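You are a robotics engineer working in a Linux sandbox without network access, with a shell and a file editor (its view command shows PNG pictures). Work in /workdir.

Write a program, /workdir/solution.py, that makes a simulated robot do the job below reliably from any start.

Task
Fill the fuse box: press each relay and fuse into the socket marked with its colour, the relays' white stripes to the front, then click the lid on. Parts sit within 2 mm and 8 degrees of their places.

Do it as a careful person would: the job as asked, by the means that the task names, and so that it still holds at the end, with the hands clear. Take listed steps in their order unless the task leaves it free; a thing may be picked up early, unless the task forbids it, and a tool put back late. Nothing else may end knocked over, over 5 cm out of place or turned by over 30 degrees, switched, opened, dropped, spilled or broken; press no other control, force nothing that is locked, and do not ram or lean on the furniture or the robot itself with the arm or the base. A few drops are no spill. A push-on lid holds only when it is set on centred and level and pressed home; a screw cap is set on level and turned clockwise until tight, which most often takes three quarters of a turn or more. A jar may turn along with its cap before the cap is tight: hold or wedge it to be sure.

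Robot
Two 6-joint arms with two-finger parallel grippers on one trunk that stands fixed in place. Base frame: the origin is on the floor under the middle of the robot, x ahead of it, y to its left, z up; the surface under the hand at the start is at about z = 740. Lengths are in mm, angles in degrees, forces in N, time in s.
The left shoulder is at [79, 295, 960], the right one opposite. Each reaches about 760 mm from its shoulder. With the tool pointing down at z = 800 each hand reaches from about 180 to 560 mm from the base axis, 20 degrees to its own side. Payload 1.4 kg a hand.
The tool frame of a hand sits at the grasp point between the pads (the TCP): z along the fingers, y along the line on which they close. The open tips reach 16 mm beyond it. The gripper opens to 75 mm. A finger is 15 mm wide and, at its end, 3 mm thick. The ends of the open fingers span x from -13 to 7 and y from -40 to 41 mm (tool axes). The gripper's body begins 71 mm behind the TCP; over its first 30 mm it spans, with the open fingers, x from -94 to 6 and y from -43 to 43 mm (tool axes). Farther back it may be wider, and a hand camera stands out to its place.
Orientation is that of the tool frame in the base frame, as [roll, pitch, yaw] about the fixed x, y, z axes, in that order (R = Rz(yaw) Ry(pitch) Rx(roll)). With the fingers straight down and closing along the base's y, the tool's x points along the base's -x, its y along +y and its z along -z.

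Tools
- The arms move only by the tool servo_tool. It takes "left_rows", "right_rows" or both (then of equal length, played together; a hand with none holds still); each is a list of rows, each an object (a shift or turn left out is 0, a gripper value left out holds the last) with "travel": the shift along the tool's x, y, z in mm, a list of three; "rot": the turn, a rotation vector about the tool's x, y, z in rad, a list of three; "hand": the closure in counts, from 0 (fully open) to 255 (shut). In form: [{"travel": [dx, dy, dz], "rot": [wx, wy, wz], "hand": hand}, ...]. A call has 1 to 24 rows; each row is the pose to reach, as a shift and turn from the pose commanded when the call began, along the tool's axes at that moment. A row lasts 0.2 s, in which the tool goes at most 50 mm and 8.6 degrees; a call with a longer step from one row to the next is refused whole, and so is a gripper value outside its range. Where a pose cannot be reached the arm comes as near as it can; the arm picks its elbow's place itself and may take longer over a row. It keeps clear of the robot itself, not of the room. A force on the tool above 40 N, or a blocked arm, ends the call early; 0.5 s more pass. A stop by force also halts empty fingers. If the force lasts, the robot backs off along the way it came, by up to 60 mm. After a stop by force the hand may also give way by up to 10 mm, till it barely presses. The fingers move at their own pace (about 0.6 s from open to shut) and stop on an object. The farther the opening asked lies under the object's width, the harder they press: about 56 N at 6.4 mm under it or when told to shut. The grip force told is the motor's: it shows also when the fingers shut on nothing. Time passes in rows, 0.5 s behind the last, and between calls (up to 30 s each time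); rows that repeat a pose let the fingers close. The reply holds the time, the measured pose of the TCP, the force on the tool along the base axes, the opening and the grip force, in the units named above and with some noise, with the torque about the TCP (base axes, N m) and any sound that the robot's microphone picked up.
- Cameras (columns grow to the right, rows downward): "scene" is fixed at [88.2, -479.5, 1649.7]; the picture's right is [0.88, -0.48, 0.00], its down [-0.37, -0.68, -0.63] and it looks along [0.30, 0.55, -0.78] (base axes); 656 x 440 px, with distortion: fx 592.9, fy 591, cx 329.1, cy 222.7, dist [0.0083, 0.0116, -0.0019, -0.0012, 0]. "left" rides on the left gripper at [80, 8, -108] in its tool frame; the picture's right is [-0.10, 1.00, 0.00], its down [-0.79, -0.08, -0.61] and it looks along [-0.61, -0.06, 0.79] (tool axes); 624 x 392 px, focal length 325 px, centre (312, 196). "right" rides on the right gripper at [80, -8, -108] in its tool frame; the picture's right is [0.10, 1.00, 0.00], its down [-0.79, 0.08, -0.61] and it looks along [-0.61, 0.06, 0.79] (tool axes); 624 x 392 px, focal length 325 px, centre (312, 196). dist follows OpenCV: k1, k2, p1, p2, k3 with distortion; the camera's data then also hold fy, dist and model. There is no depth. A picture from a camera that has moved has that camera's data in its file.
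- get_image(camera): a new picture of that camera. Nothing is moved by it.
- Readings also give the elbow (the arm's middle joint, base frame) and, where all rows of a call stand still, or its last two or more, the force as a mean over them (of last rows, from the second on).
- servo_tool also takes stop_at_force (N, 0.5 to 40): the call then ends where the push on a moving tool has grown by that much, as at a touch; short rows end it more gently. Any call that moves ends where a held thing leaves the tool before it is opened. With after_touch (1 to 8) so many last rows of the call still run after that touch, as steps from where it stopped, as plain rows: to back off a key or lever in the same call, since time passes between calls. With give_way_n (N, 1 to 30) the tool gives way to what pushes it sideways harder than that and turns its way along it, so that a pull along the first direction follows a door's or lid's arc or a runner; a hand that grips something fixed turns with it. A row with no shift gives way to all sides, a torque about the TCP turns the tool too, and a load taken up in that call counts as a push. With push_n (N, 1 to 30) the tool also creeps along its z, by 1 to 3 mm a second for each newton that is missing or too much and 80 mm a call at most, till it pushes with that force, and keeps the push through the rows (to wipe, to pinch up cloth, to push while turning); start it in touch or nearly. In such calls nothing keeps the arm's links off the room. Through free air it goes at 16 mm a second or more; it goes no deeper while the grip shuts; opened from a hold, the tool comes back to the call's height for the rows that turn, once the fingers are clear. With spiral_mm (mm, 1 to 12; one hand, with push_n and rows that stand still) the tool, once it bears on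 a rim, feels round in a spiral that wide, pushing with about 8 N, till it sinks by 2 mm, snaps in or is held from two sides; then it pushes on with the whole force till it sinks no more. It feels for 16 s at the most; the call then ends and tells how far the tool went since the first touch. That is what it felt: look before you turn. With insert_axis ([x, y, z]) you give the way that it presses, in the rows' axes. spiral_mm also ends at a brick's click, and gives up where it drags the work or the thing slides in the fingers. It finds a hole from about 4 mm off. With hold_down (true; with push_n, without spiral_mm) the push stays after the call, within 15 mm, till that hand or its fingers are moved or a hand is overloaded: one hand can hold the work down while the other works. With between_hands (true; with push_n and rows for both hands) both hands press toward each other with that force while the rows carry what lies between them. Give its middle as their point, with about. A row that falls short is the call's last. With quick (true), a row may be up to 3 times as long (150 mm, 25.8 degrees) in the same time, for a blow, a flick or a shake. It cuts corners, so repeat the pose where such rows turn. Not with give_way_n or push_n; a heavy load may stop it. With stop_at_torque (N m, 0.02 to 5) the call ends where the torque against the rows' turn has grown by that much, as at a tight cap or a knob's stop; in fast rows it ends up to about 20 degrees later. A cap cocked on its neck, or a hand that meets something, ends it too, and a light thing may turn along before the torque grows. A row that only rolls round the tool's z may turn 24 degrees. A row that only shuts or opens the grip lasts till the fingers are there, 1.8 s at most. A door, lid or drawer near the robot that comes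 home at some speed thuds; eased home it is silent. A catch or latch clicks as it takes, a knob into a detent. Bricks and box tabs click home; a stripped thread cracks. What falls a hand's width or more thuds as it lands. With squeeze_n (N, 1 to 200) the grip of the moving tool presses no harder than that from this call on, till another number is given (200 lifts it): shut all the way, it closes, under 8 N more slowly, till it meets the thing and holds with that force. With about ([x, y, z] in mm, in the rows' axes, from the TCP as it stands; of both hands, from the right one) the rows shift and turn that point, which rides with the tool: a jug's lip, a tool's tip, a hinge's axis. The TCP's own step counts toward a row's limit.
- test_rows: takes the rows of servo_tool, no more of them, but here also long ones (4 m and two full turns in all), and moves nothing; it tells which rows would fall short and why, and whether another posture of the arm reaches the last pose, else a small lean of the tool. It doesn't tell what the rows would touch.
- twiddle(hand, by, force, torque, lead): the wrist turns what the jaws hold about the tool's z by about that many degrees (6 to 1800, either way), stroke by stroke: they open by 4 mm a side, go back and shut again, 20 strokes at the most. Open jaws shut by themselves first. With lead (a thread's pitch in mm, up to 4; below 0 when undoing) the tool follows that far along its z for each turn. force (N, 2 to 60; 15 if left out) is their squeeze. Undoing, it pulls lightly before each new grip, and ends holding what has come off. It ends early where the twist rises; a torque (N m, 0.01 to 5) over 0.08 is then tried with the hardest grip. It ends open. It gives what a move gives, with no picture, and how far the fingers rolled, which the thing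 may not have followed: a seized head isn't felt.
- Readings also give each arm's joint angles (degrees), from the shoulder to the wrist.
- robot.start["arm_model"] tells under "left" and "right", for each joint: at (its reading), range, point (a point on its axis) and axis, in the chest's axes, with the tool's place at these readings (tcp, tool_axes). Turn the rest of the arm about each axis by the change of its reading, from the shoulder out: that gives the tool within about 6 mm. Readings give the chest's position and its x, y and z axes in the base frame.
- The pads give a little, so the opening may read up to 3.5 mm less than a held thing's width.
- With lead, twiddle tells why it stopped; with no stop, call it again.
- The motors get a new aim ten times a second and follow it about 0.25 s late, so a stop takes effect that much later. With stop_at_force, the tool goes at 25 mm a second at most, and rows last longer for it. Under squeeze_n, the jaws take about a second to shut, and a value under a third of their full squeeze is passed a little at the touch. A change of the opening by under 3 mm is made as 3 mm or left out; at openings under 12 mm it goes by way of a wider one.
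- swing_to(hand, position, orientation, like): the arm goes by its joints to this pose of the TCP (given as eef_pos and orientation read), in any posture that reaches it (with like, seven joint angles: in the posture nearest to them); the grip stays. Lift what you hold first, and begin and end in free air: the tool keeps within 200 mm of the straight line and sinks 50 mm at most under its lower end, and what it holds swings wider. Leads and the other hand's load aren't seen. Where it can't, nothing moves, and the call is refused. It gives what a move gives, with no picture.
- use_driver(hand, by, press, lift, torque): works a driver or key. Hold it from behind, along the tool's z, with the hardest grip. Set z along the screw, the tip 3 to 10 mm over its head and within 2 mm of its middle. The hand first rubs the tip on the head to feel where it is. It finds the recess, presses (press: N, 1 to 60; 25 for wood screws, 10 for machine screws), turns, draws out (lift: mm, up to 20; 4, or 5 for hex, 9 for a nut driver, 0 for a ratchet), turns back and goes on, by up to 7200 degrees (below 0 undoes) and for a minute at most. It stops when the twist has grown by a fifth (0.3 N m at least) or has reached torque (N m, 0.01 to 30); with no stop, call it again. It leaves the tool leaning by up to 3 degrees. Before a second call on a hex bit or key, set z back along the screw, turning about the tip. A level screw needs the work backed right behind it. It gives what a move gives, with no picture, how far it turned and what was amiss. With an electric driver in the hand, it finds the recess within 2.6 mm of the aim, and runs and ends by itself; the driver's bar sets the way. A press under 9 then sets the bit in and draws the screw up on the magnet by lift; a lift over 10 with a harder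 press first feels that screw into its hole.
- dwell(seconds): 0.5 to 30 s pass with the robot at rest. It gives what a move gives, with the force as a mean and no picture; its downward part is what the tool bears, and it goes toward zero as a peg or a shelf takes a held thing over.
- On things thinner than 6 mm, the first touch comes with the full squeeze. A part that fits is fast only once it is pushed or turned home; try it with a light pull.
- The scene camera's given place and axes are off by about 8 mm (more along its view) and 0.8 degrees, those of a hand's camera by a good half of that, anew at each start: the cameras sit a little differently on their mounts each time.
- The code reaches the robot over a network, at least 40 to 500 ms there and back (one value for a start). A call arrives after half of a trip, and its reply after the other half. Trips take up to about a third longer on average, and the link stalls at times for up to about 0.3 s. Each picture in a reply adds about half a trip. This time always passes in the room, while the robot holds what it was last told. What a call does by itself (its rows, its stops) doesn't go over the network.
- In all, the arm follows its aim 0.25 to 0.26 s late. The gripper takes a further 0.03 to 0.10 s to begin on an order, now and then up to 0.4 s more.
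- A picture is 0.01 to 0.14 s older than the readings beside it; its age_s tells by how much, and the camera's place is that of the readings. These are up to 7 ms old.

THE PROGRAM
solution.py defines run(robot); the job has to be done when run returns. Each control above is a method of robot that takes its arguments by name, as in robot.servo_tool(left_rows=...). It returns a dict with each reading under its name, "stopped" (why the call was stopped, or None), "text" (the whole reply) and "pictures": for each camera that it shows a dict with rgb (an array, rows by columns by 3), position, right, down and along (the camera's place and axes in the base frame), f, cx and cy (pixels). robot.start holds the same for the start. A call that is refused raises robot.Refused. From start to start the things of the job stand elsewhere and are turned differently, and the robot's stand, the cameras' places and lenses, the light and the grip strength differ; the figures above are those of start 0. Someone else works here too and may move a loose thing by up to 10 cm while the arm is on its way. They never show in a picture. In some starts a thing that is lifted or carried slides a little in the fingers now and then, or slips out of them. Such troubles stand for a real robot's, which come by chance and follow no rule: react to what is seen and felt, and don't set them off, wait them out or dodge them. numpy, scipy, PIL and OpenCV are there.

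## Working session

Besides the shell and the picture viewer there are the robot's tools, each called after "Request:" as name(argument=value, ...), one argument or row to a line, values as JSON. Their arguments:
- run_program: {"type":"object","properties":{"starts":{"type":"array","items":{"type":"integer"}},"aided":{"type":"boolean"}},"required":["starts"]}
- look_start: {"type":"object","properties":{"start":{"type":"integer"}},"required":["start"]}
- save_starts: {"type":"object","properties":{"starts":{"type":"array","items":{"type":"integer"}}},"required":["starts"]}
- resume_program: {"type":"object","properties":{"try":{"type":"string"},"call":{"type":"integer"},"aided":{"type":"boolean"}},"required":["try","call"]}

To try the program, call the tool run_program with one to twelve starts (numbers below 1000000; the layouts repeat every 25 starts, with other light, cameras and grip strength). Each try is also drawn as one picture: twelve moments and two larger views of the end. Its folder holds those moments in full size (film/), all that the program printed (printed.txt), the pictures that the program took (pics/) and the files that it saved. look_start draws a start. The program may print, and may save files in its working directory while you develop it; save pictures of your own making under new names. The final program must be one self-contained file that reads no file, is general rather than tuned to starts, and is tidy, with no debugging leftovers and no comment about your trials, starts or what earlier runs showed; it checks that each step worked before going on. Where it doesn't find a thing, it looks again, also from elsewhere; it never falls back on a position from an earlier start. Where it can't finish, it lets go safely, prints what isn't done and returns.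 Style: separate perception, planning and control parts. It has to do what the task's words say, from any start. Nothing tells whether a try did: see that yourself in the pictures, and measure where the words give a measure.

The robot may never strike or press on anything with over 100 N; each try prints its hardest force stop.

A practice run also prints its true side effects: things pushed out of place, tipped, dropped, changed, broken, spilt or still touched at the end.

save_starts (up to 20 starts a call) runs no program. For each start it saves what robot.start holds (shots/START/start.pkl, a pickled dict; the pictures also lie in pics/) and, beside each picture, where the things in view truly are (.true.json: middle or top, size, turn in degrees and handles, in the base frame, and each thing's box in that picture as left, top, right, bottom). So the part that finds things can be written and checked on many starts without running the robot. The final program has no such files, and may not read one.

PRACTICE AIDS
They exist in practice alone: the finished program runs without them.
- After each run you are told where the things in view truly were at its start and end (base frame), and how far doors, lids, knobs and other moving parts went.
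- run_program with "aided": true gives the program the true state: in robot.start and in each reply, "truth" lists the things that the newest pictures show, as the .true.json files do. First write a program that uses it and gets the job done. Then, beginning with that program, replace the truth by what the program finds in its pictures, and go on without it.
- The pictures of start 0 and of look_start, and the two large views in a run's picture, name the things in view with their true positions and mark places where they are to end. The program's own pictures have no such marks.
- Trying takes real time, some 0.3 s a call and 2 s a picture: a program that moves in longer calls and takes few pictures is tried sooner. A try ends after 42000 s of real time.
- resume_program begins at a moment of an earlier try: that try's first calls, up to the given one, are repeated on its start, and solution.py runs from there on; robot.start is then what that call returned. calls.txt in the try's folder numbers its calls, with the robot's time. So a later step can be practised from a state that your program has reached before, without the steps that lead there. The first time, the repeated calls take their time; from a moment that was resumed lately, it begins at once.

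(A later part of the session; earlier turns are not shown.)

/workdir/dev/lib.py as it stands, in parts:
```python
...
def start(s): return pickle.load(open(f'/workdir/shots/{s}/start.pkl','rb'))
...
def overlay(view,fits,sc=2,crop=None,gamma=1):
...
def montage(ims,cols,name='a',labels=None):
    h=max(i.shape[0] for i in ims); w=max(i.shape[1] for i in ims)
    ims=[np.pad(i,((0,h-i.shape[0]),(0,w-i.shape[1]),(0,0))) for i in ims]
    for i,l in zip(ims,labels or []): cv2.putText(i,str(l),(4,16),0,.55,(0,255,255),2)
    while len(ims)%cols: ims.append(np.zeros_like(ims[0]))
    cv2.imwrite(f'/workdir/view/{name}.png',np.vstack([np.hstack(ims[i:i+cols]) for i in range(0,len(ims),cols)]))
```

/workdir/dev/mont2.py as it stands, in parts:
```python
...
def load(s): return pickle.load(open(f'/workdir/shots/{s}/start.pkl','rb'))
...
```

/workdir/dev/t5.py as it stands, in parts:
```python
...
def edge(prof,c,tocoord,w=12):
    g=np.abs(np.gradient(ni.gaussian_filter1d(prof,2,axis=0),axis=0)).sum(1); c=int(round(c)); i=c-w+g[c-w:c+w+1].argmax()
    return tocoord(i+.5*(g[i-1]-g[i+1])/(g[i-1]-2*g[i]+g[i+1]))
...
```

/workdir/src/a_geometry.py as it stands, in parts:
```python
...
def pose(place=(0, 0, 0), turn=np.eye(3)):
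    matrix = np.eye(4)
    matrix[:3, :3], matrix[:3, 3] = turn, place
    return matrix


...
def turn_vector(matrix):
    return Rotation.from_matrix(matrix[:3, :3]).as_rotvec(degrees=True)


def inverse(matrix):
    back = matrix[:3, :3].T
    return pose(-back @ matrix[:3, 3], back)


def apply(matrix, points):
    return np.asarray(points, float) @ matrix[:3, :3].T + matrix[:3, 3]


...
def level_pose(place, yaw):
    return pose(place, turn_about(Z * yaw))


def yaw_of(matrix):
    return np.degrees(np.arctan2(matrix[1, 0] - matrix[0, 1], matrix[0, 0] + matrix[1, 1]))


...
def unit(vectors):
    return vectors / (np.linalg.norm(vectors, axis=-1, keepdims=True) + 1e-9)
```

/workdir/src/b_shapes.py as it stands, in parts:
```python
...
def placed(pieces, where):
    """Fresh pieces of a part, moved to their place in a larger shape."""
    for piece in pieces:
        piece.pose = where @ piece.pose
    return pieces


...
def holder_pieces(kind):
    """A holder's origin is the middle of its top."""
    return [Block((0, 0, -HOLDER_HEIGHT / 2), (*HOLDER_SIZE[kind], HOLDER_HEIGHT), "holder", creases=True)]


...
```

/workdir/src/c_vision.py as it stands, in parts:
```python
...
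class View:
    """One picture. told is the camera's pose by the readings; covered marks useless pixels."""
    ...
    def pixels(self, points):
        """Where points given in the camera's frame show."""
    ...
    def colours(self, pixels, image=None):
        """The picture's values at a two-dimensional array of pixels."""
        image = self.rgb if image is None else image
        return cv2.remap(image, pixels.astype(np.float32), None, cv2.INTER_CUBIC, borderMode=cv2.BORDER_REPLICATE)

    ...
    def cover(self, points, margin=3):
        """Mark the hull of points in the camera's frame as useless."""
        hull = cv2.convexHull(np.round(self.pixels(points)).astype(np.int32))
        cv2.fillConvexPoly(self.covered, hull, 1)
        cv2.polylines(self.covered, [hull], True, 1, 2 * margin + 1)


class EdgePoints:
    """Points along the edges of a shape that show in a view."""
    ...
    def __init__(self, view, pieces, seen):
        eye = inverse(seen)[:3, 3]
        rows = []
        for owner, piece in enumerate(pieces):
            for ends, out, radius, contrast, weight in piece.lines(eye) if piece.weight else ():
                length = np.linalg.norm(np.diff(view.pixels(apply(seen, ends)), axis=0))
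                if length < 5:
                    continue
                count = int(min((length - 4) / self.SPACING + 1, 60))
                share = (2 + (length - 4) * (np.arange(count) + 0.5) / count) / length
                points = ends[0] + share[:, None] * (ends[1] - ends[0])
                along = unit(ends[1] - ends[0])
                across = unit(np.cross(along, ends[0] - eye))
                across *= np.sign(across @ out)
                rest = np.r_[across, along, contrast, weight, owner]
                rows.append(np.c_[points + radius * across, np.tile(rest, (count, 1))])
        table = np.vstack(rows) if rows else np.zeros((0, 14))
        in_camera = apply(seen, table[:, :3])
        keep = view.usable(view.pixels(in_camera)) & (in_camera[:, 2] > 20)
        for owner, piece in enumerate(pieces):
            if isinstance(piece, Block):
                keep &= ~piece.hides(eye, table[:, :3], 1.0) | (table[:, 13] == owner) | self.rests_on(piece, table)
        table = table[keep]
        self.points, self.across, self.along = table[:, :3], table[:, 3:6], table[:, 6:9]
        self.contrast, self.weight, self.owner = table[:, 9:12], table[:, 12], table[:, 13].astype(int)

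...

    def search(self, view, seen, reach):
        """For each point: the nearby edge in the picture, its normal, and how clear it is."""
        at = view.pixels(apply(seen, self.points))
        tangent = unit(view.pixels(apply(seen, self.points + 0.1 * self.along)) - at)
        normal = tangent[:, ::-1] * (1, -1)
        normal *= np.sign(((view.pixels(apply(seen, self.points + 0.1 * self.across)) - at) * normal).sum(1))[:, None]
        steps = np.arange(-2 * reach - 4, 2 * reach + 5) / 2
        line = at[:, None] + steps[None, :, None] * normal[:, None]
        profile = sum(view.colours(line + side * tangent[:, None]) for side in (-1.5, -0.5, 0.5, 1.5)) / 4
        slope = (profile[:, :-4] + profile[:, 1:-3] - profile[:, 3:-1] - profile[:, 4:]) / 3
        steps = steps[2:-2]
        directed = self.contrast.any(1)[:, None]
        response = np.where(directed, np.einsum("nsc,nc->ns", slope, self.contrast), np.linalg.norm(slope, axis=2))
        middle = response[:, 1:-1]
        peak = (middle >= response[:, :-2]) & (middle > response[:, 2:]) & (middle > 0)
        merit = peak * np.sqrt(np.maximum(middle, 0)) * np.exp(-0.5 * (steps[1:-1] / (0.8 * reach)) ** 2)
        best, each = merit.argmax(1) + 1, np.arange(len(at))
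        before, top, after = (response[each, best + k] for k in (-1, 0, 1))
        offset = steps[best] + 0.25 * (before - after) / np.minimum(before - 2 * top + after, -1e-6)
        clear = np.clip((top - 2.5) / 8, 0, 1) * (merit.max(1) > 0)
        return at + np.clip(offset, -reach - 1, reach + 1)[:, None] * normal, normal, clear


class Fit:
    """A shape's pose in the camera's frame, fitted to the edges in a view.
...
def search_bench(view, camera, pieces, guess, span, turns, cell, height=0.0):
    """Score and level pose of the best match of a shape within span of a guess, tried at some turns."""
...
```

View /workdir/start0/pics/000_scene.png

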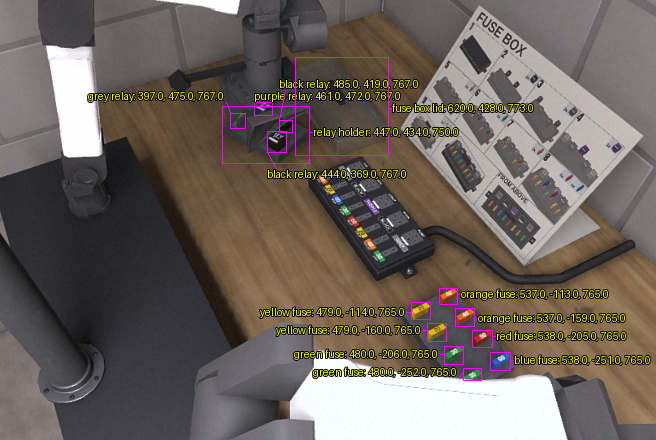

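View /workdir/view/a.png

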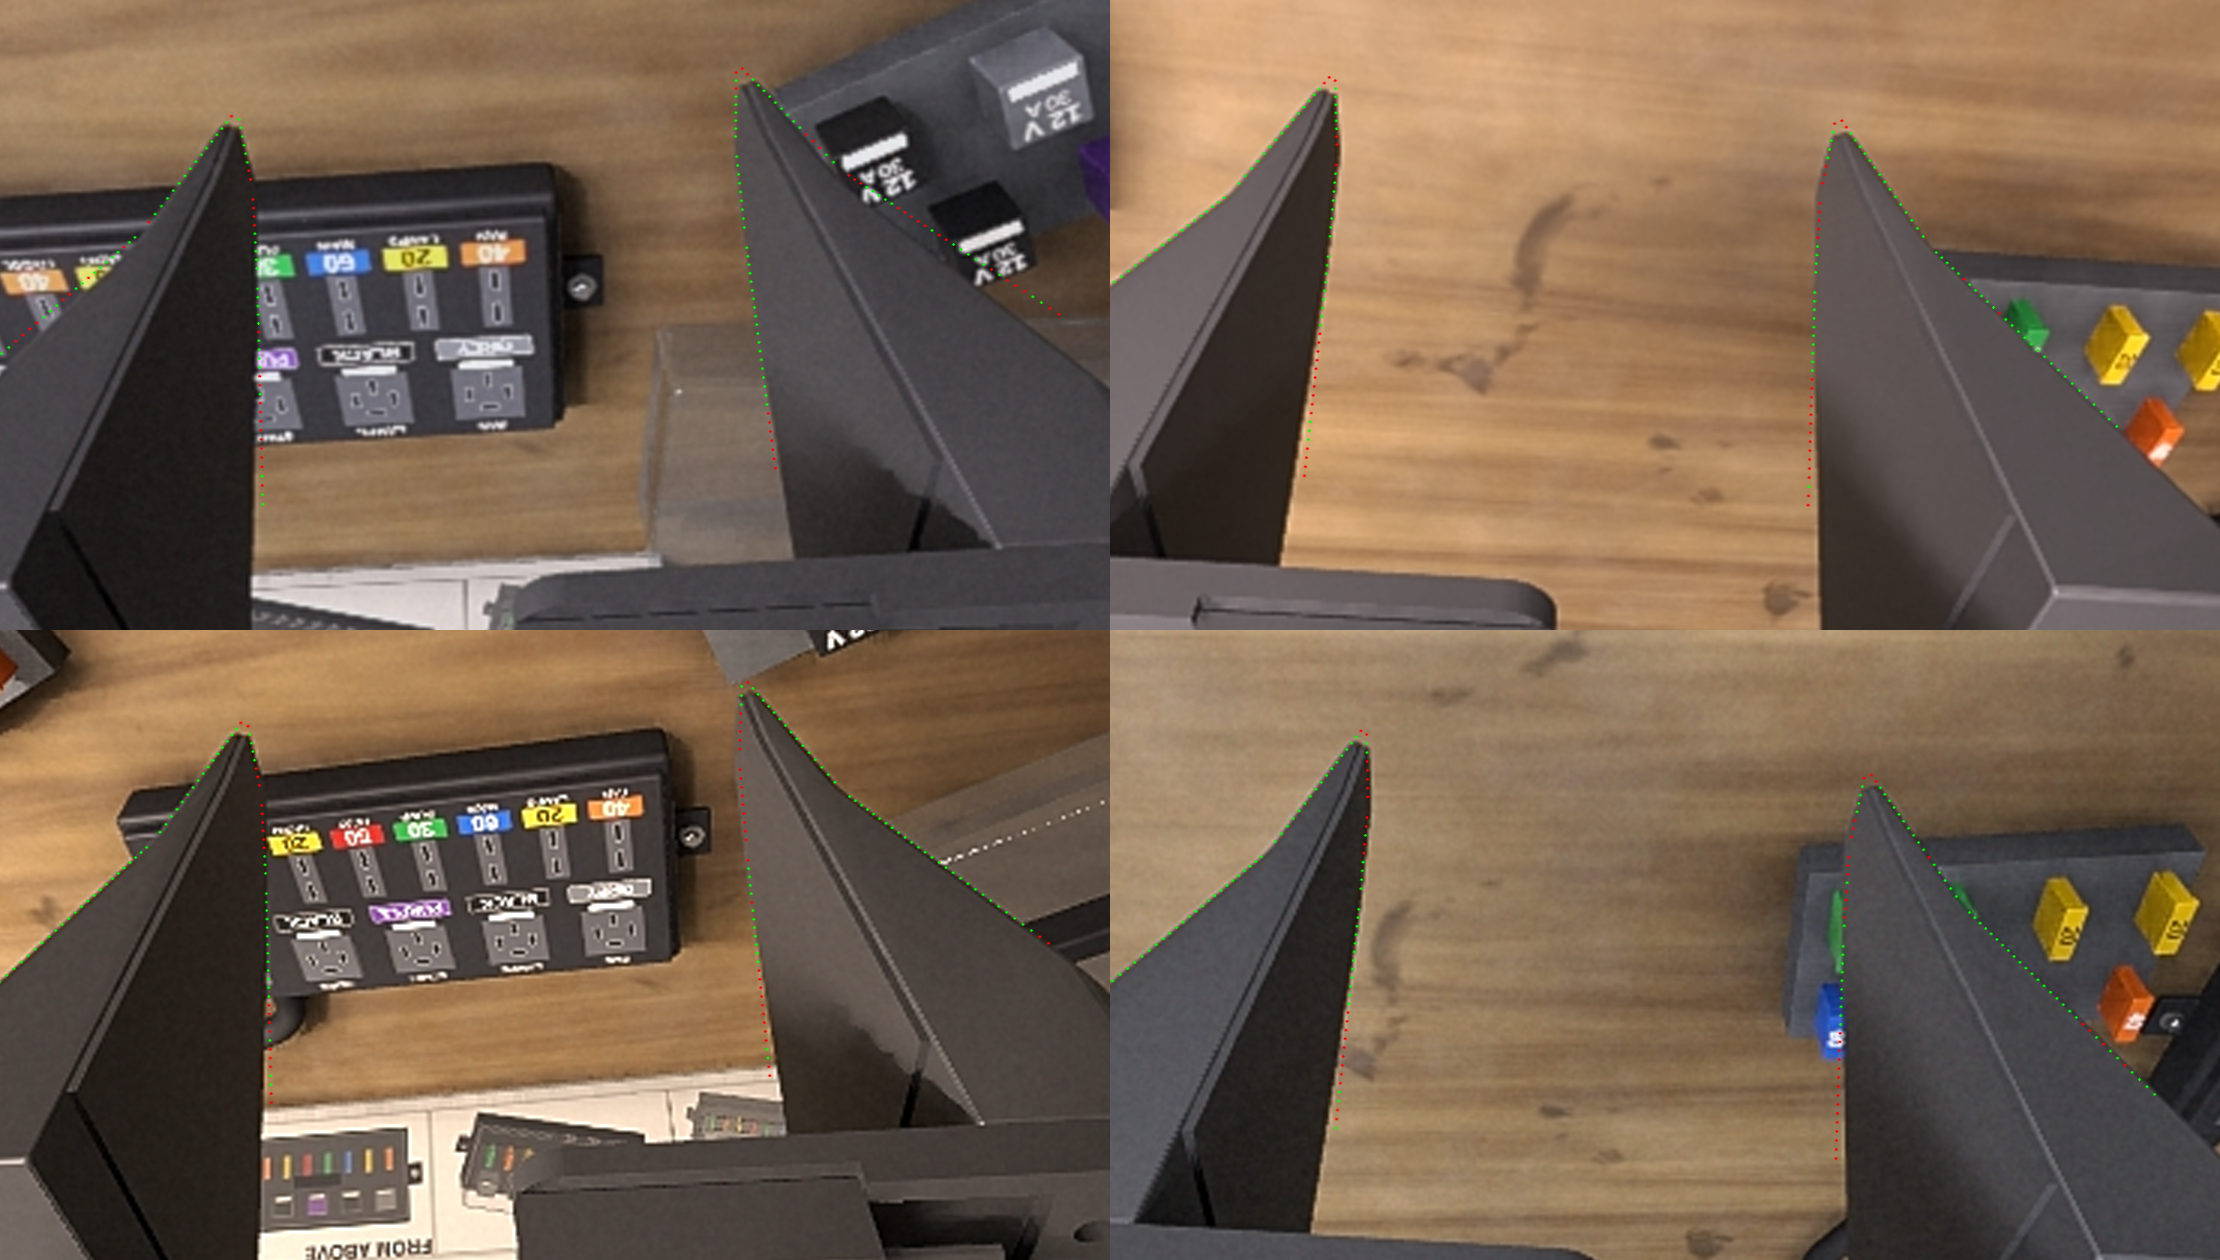

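```bash
cd /workdir; cat > dev/t11.py <<'E'
exec(open('/workdir/dev/lib.py').read())
for r in ('004','005','006'):
    L=pickle.load(open(f'runs/{r}_start0/log.pkl','rb'))
    print(r,[(i,e['tag'],e['side'],e['last'][e['side']+'_finger_gap']) for i,e in enumerate(L) if e['kind']=='pic'])
ims=[]
for s in (0,8,5):
    v=View(start(s)['pictures']['right'])
    ims.append(overlay(v,[],8,(190,130,270,230),0.7)); ims.append(overlay(v,[],8,(360,140,440,240),0.7))
montage(ims,3)
E
python dev/t11.py
```

```text
004 [(1, 'a', 'left', 75.0), (3, 'box', 'left', 75.0), (5, 'box', 'left', 75.0), (7, 'box', 'left', 75.0), (9, 'box', 'left', 75.0), (11, 'box', 'left', 75.0), (13, 'box', 'left', 75.0), (15, 'box', 'left', 75.0), (17, 'box', 'left', 75.0), (19, 'box', 'left', 75.0), (21, 'closed', 'left', 0.0), (22, 's', 'left', 0.0)]
005 [(3, 'a', 'left', 75.0), (7, 'b', 'left', 75.0), (11, 'b', 'left', 75.0), (15, 'b', 'left', 75.0), (19, 'b', 'left', 75.0), (23, 'b', 'left', 75.0), (27, 'b', 'left', 75.0)]
006 [(1, 'relay', 'left', 75.0), (3, 'relay', 'left', 75.0), (5, 'relay', 'left', 75.0), (7, 'relay', 'left', 75.0), (9, 'relay', 'left', 75.0), (11, 'relay', 'left', 75.0), (13, 'relay', 'left', 75.0), (16, 'fing', 'left', 75.0), (18, 'fing', 'left', 57.0), (20, 'fing', 'left', 40.0), (22, 'fing', 'left', 27.9), (24, 'fing', 'left', 18.9), (26, 'fing', 'left', 9.9), (28, 'fing', 'left', 0.0), (30, 'fuse', 'right', 75.0), (32, 'fuse', 'right', 75.0), (34, 'fuse', 'right', 75.0), (36, 'fuse', 'right', 75.0), (39, 'fing', 'right', 75.0), (41, 'fing', 'right', 40.0), (43, 'fing', 'right', 18.9), (45, 'fing', 'right', 0.0)]
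```

View /workdir/view/a.png

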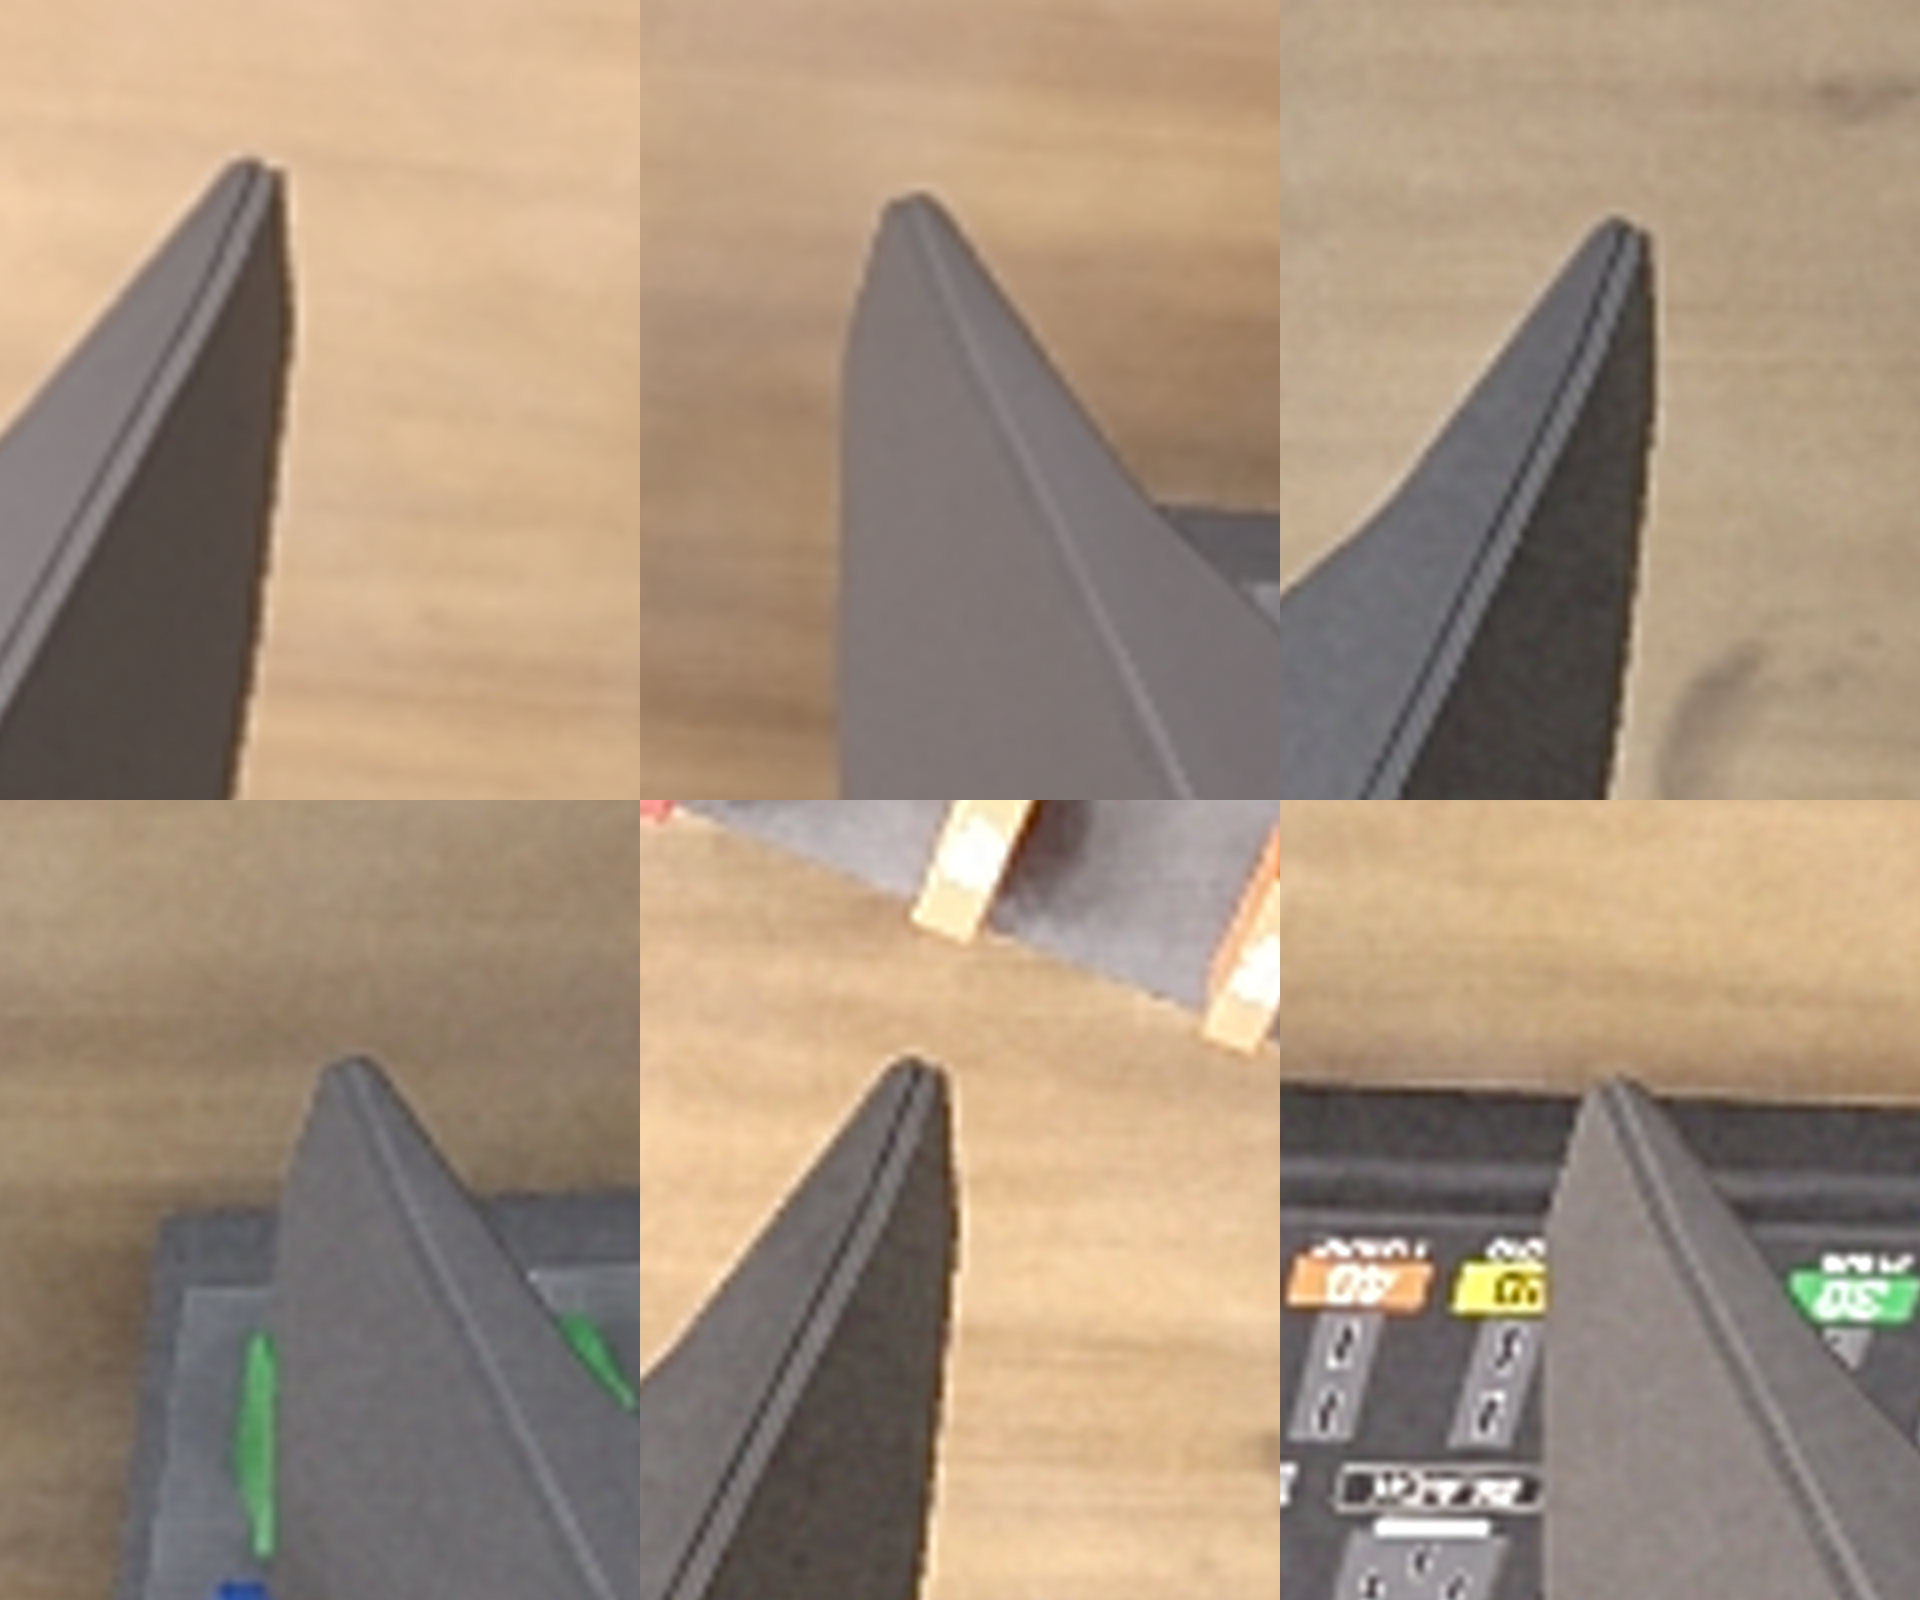

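```bash
cd /workdir; sed -i 's/if length < 5:/if length < 4:/' src/c_vision.py; cat > dev/t10.py <<'E'
exec(open('/workdir/dev/lib.py').read())
from scipy.optimize import least_squares
MOUNT=pose((79.85,7.85,-108.2),Rotation.from_matrix(np.array([[-0.0974,-0.787,-0.6092],[0.9952,-0.077,-0.0596],[0,-0.6121,0.7908]])).as_matrix())
def mount(side):
    F=np.diag([1,-1,1,1.]); G=np.diag([-1,1,1,1.])
    return MOUNT if side=='left' else F@MOUNT@G
class Line:
    weight=1.0
    def __init__(s,a,b,out): s.e=np.array([a,b],float); s.out=np.array(out,float)
    def lines(s,eye): yield s.e,s.out,0.0,ANY_CONTRAST,1.0
V0=np.array([[6.5,21,-42],[6.4,7.4,-11.6],[6.5,2.8,15.6],[6.5,0,16.3],[-4,0,16],[-20,0,0],[-36,0,-18]],float)
OUT=lambda sg:[(0,sg,0),(0,sg,0),(1,0,1),(0,-sg,0),(0,-sg,0),(0,-sg,0)]
def pieces(V,gap=75):
    out=[]
    for sg in (-1,1):
        W=V*[1,sg,1]+[0,sg*gap/2,0]
        for i,o in enumerate(OUT(sg)): out.append(Line(W[i],W[i+1],o))
    return out
views=[(s,side,View(start(s)['pictures'][side]),75) for s in list(range(25))+[25,29,45,54,70,27,36] for side in ('left','right')]
L=pickle.load(open('runs/006_start0/log.pkl','rb'))
extra=[(0,e['side'],View(e['r']['pictures'][e['side']]),e['last'][e['side']+'_finger_gap']) for e in L if e['kind']=='pic' and e['tag']=='fing']
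def coarse(view,P,seen):
    g=cv2.GaussianBlur(view.rgb,(0,0),1); gx=cv2.Sobel(g,cv2.CV_32F,1,0); gy=cv2.Sobel(g,cv2.CV_32F,0,1)
    E=EdgePoints(view,P,seen); at=view.pixels(apply(seen,E.points)); t=unit(view.pixels(apply(seen,E.points+E.along*.1))-at); n=t[:,::-1]*(1,-1)
    G=np.array(np.meshgrid(np.arange(-9,10,1.),np.arange(-9,10,1.),np.arange(-12,13,1.))).reshape(3,-1).T
    px=view.pixels(apply(seen,E.points[None]+G[:,None]))
    r=np.linalg.norm(view.colours(px,gx)*n[None,:,:1]+view.colours(px,gy)*n[None,:,1:],axis=2)
    sc=np.sqrt(np.minimum(r,200)).mean(1); return seen@pose(G[sc.argmax()])
V=V0.copy()
seens=[coarse(v,pieces(V),inverse(mount(side))) for s,side,v,g in views]
for it in range(6):
    fits=[Fit(v,pieces(V),sn,(5,5,5,.01,.01,.01),reaches=(4,3,2) if it==0 else (3,2)) for (s,side,v,g),sn in zip(views,seens)]
    seens=[f.seen for f in fits]
    D=np.array([np.r_[(mount(side)@f.seen)[:3,3],turn_vector(mount(side)@f.seen)] for (s,side,v,g),f in zip(views,fits)])
    print('support',np.array([f.support for f in fits]).round(2).mean(),'mean L',D[::2].mean(0)[:3],'R',D[1::2].mean(0)[:3],'std',D.std(0)[:3])
    obs=[]
    for (s,side,v,g),f in zip(views,fits):
        t,n,c=f.edges.search(v,f.seen,3); obs.append((v,f.seen,t,c,f.edges.owner,75))
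    for s,side,v,g in extra:
        if g<15: continue
        sn=seens[side=='right']; E=EdgePoints(v,pieces(V,g),sn); t,n,c=E.search(v,sn,3); obs.append((v,sn,t,c*3,E.owner,g))
    def res(x):
        W=V+x.reshape(-1,3); out=[(W-V0).ravel()*.5]
        for v,sn,t,c,ow,g in obs:
            P=pieces(W,g)
            e=np.array([v.pixels(apply(sn,p.e)) for p in P])[ow]; d=unit(e[:,1]-e[:,0]); r=t-e[:,0]
            out.append((r[:,0]*d[:,1]-r[:,1]*d[:,0])*c)
        return np.concatenate(out)
    x=least_squares(res,np.zeros(V.size),loss='cauchy',f_scale=.7).x.reshape(-1,3); V=V+x
    print(V.round(1).tolist())
print(np.array([f.support for f in fits]))
print(D[:,:3].round(1).tolist())
montage([overlay(views[i][2],[fits[i]],3,(150,120,520,330)) for i in (0,1,6,17)],2)
E
time python dev/t10.py
```

```text
support 0.7275 mean L [-0.82  0.77 -1.2 ] R [ 0.69  0.11 -2.01] std [3.53 3.15 4.93]
[[6.5, 20.6, -42.2], [6.1, 7.6, -10.3], [6.0, 3.7, 12.2], [7.3, 0.2, 17.2], [-5.1, 0.1, 17.2], [-18.7, 0.2, 2.6], [-36.6, 1.4, -17.4]]
support 0.895 mean L [-0.85  0.71 -1.03] R [ 0.65  0.13 -1.87] std [3.52 3.16 4.83]
[[6.2, 20.8, -42.1], [6.0, 7.6, -10.2], [5.8, 3.3, 15.2], [7.4, 0.3, 17.5], [-5.0, 0.1, 17.5], [-18.1, 0.2, 3.3], [-36.5, 1.4, -17.5]]
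support 0.9120312499999998 mean L [-0.85  0.7  -1.01] R [ 0.65  0.13 -1.85] std [3.52 3.16 4.79]
[[6.1, 20.8, -42.1], [6.0, 7.7, -10.2], [5.8, 3.0, 16.5], [7.0, 0.3, 17.4], [-5.0, 0.1, 17.6], [-18.0, 0.2, 3.5], [-36.5, 1.4, -17.5]]
support 0.91609375 mean L [-0.85  0.7  -1.  ] R [ 0.66  0.13 -1.85] std [3.52 3.16 4.79]
[[6.1, 20.8, -42.1], [6.0, 7.7, -10.2], [5.8, 2.7, 18.4], [4.6, 0.2, 17.5], [-5.0, 0.1, 17.6], [-18.0, 0.2, 3.5], [-36.5, 1.4, -17.5]]
support 0.91828125 mean L [-0.84  0.7  -0.99] R [ 0.67  0.13 -1.84] std [3.52 3.16 4.79]
[[6.1, 20.8, -42.1], [6.0, 7.7, -10.2], [5.8, 4.0, 11.2], [6.0, 0.4, 18.2], [-5.2, 0.1, 17.4], [-18.0, 0.2, 3.5], [-36.5, 1.4, -17.5]]
support 0.893125 mean L [-0.81  0.69 -0.98] R [ 0.69  0.13 -1.83] std [3.52 3.16 4.79]
[[6.1, 20.9, -42.1], [6.0, 7.7, -10.2], [5.7, 3.5, 14.4], [7.2, 0.3, 17.9], [-5.1, 0.1, 17.5], [-18.0, 0.2, 3.5], [-36.5, 1.4, -17.5]]
[0.89 0.96 0.94 0.67 0.9  0.93 0.92 0.88 0.94 0.91 0.91 0.73 0.9  0.91 0.94 0.95 0.91 0.89 0.91 0.96 0.89 0.92 0.84 0.95 0.87 0.92 0.83 0.92 0.83 0.96 0.91 0.8  0.8  0.96 0.95 0.95 0.63 0.92 0.76
 0.96 0.92 0.93 0.86 0.93 0.74 0.72 0.91 0.8  0.94 0.93 0.78 0.9  0.97 0.97 0.95 0.96 0.94 0.96 0.96 0.93 0.92 0.8  0.95 0.97]
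[[-0.4, 0.3, 1.4], [-1.8, -1.5, 1.5], [-4.5, -4.3, 2.8], [0.9, -7.7, 9.7], [2.9, -2.5, 1.5], [2.1, 2.4, -1.5], [0.4, 1.0, 6.5], [4.3, 0.6, -8.2], [1.9, -2.5, -6.8], [2.5, -5.5, -8.8], [-4.8, 5.4, 0.9], [-3.1, 1.7, -5.6], [-6.4, -1.7, 5.1], [-0.7, 3.9, -4.8], [-4.2, 7.4, 8.7], [8.9, -1.1, -8.7], [-2.7, 5.8, 0.9], [-4.7, 3.3, 0.0], [0.4, -2.3, -5.3], [7.0, -3.7, -8.0], [-4.9, 1.6, -4.0], [-5.1, 5.1, 2.8], [-3.3, 2.3, 2.3], [1.9, -2.5, -5.0], [-0.9, 0.1, -10.1], [5.2, -0.2, 1.5], [-3.1, 5.6, -0.8], [2.7, 1.4, -3.3], [-0.9, 0.7, 1.6], [-0.7, 3.2, 3.0], [0.1, 4.2, -1.9], [-2.8, 0.9, 7.6], [0.7, 6.4, -4.6], [2.2, 1.0, -9.0], [0.4, 1.1, -3.7], [1.0, 1.9, -0.1], [6.6, -2.4, -3.9], [-0.7, -1.7, -2.5], [5.2, 0.7, -10.7], [1.1, 2.9, -9.4], [-5.5, -5.0, 1.7], [-4.9, -4.1, 7.3], [-0.0, -4.0, -1.3], [-0.5, 0.3, -0.5], [-4.6, -1.0, -5.7], [2.9, 3.8, -6.1], [5.1, 2.1, -3.2], [0.3, -0.7, -2.1], [-3.3, -0.5, 4.4], [-2.5, -5.1, -4.5], [2.0, 0.3, -3.4], [0.1, -4.2, -3.9], [3.8, -1.0, 1.4], [0.2, 4.6, -3.3], [-4.8, 2.5, 5.7], [0.3, 1.3, 3.7], [-4.5, 2.3, -1.5], [7.8, 1.7, -1.8], [1.3, 1.1, -5.3], [-3.8, -1.7, -2.6], [3.1, -2.5, -4.5], [0.3, 3.3, 2.7], [-0.7, 0.9, 0.5], [1.7, 0.5, 1.5]]
real	0m27.299s
user	0m34.314s
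sys	0m1.175s
```

View /workdir/view/a.png

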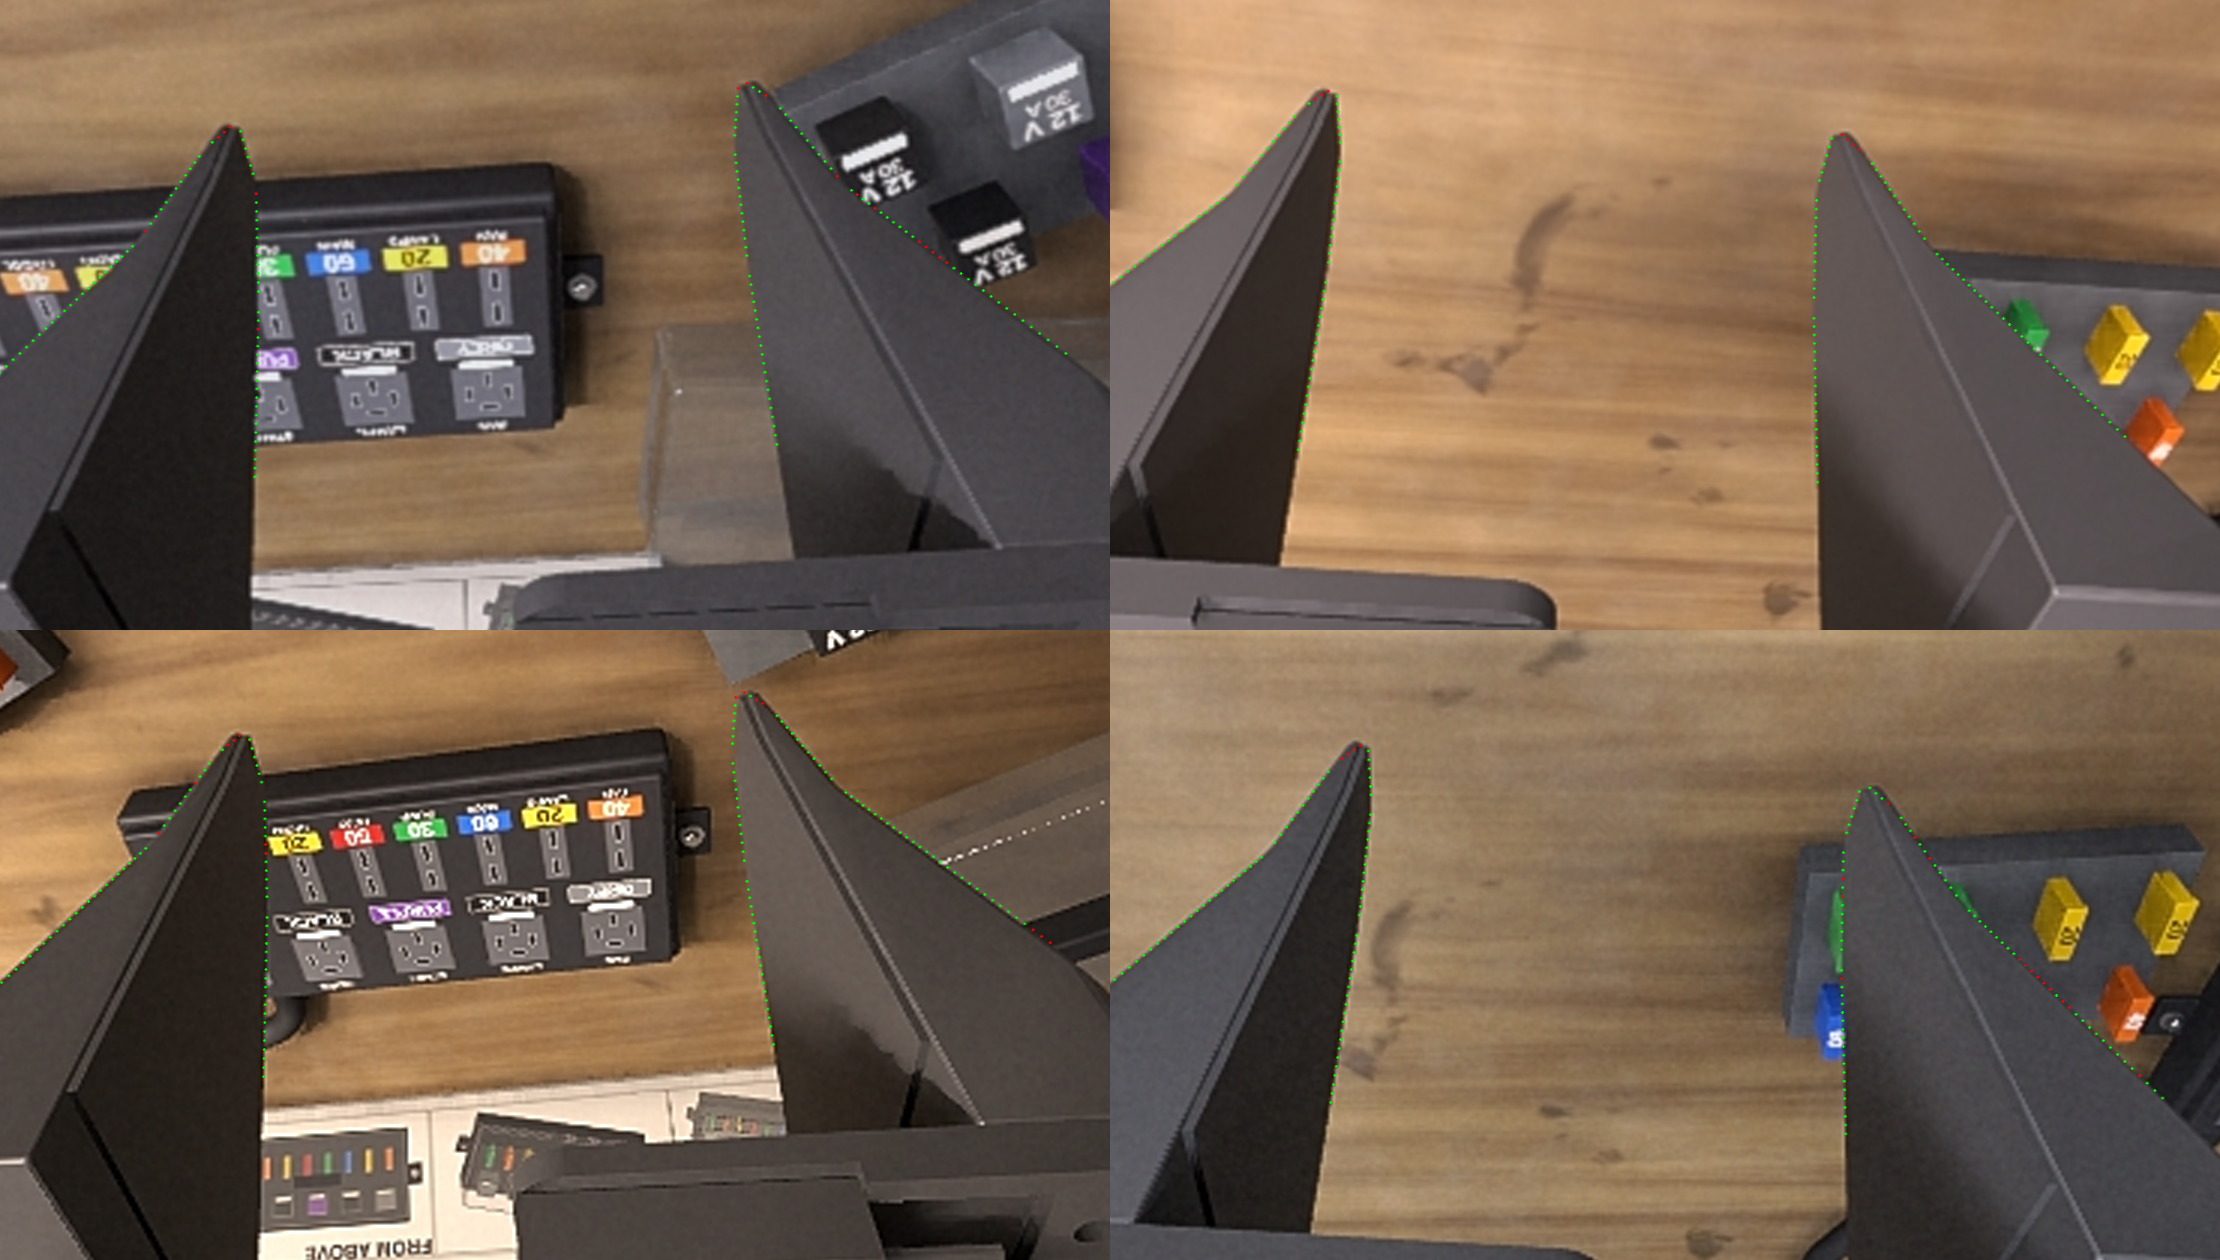

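```bash
cd /workdir; cat > src/d_camera.py <<'E'
# ======================================================================================
# Perception: the hand's own place in its camera
# ======================================================================================

# A finger's outline in the tool frame, y counted outward from its pad: down its back, round the tip, up its far edge.
FINGER_OUTLINE = np.array([(6.1, 20.8, -43.5), (6.0, 7.7, -11.6), (5.8, 3.0, 15.3), (6.5, 0.3, 16.0),
                           (-5.0, 0.1, 16.1), (-18.0, 0.2, 2.1), (-36.5, 1.4, -18.9)])
FINGER_BACKS = [[(6.5, 0, 16), (6, 3, 16), (6, 7.7, -11.6), (6, 0, -11.6)],
                [(6, 0, -11.6), (6, 7.7, -11.6), (6, 25, -52), (6, 25, -66), (6, 0, -66)]]
FINGER_PAD = [(6.5, 0, 16), (-5, 0, 16), (-18, 0, 2), (-65, 1, -50), (6, 0, -66)]
CROSSBAR = [(10, -75, -61), (10, 75, -61), (10, 75, -100), (10, -75, -100)]


class Edge:
    """A single edge of an outline."""
    weight = 1.0

    def __init__(self, ends, out):
        self.ends, self.out = ends, out

    def lines(self, eye):
        yield self.ends, self.out, 0.0, ANY_CONTRAST, self.weight


def on_finger(points, sign, gap):
    return (np.array(points, float) + Y * gap / 2) * (1, sign, 1)


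def fit_fingers(view, mount, gap):
    """The tool frame as the camera really sees it, found from the outline of the fingers."""
    pieces = []
    for sign in (-1, 1):
        outline = on_finger(FINGER_OUTLINE, sign, gap)
        pieces += [Edge(outline[i:i + 2], out) for i, out in enumerate([sign * Y] * 2 + [X + Z] + [-sign * Y] * 3)]
    seen = inverse(mount)
    edges = EdgePoints(view, pieces, seen)
    normal = edges.normals(view, seen)[1]
    smooth = cv2.GaussianBlur(view.rgb, (0, 0), 1.3)
    slopes = [cv2.Sobel(smooth, cv2.CV_32F, 1 - k, k) for k in (0, 1)]
    shifts = np.mgrid[-12:12.1:1.5, -12:12.1:1.5, -16:16.1:2].reshape(3, -1).T
    pixels = view.pixels(apply(seen, edges.points + shifts[:, None]))
    across = np.linalg.norm(sum(view.colours(pixels, slopes[k]) * normal[:, k:k + 1] for k in (0, 1)), axis=2)
    shift = shifts[np.sqrt(np.minimum(across, 200)).mean(1).argmax()]
    return Fit(view, pieces, seen @ pose(shift), (5, 5, 5, 0.01, 0.01, 0.01), reaches=(4, 3, 2, 2))


def cover_hand(view, mount, gap, pads=True):
    """Mask the gripper in a view; without the pads, what lies between them stays in sight."""
    view.covered[:] = 0
    seen = inverse(mount)
    view.cover(apply(seen, CROSSBAR))
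    for sign in (-1, 1):
        for outline in FINGER_BACKS + [FINGER_PAD] * pads:
            view.cover(apply(seen, on_finger(outline, sign, gap)))


E
python - <<'E'
import re
p='/workdir/src/c_vision.py'; s=open(p).read()
old=s[s.index('    def search(self, view, seen, reach):'):s.index('        steps = np.arange(-2 * reach - 4')]
new='''    def normals(self, view, seen):
        """Each point's pixel and the outward direction there."""
        at = view.pixels(apply(seen, self.points))
        normal = unit(view.pixels(apply(seen, self.points + 0.1 * self.along)) - at)[:, ::-1] * (1, -1)
        outward = view.pixels(apply(seen, self.points + 0.1 * self.across)) - at
        return at, normal * np.sign((outward * normal).sum(1))[:, None]

    def search(self, view, seen, reach):
        """For each point: the nearby edge in the picture, its normal, and how clear it is."""
        at, normal = self.normals(view, seen)
        tangent = normal[:, ::-1] * (1, -1)
'''
s=s.replace(old,new); open(p,'w').write(s)
E
cat > dev/t12.py <<'E'
exec(open('/workdir/dev/lib.py').read())
def readpose(r,side): return pose(r[side+'_eef_pos'],Rotation.from_euler('xyz',r[side+'_orientation'],degrees=True).as_matrix())
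S=start(0); M={}
for side in ('left','right'):
    v=View(S['pictures'][side]); nom=inverse(readpose(S,side))@v.told
    t=time.time(); f=fit_fingers(v,nom,75); M[side]=inverse(f.seen); print(side,nom[:3,3],M[side][:3,3],f.support,time.time()-t)
L=pickle.load(open('runs/006_start0/log.pkl','rb'))
COL={Relay:['grey','grey','black','purple','black'],Fuse:['yellow','yellow','green','green','orange','orange','red','blue']}
ims=[]
for i in (1,7,13,30,34,36):
    e=L[i]; side=e['side']; kind=Relay if side=='left' else Fuse
    v=View(e['r']['pictures'][side]); cover_hand(v,M[side],e['last'][side+'_finger_gap'])
    cam=readpose(e['last'],side)@M[side]
    P=holder_pieces(kind)
    for (x,y),c in zip(HOLDER_SLOTS[kind],COL[kind]): P+=placed(kind.pieces(c),pose((x,y,0)))
    t=time.time()
    sc,g=search_bench(v,cam,P,level_pose((450,300 if side=='left' else -200,760),0),200,np.arange(-42,43,7),4)
    t1=time.time()
    f=Fit(v,P,inverse(cam)@g,(15,15,15,4,4,6),reaches=(10,7,5,3,2,2))
    W=cam@f.seen
    print(i,round(sc,2),g[:3,3],yaw_of(g),W[:3,3],turn_vector(W),round(f.support,2),f.count,t1-t,time.time()-t1)
    ims.append(overlay(v,[f],2,None,.7)[:700,100:1150])
montage(ims,2)
E
python dev/t12.py
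```

```text
left [  79.78    7.71 -108.39] [  80.13    7.35 -111.21] 0.9289940828402367 0.13457417488098145
right [  80.23   -8.18 -108.24] [  81.64   -6.57 -111.3 ] 1.0 0.0918123722076416
1 0.66 [456.71 461.11 760.  ] 21.0 [457.45 460.29 755.44] [-0.14  2.44 21.89] 0.37 199 0.09414982795715332 0.05032157897949219
7 0.68 [447.81 461.97 760.  ] 21.0 [446.03 460.82 758.64] [-1.44  4.59 21.81] 0.3 190 0.09200596809387207 0.05255126953125
13 0.25 [602.99 263.96 760.  ] -28.0 [606.87 263.54 758.28] [ -3.49   1.91 -27.13] 0.07 19 0.09192442893981934 0.04624438285827637
30 0.6 [ 514. -180.  760.] 0.0 [ 513.17 -181.07  762.25] [-0.6  -1.7  -1.57] 0.87 423 0.09336137771606445 0.0528416633605957
34 0.53 [ 450. -176.  760.] 0.0 [ 453.29 -176.66  759.17] [-0.42 -5.37 -1.53] 0.36 133 0.09730911254882812 0.053978681564331055
36 0.61 [ 514. -176.  760.] 0.0 [ 509.04 -179.39  762.71] [-0.1  -1.69 -1.82] 0.72 393 0.0962209701538086 0.054764747619628906
```

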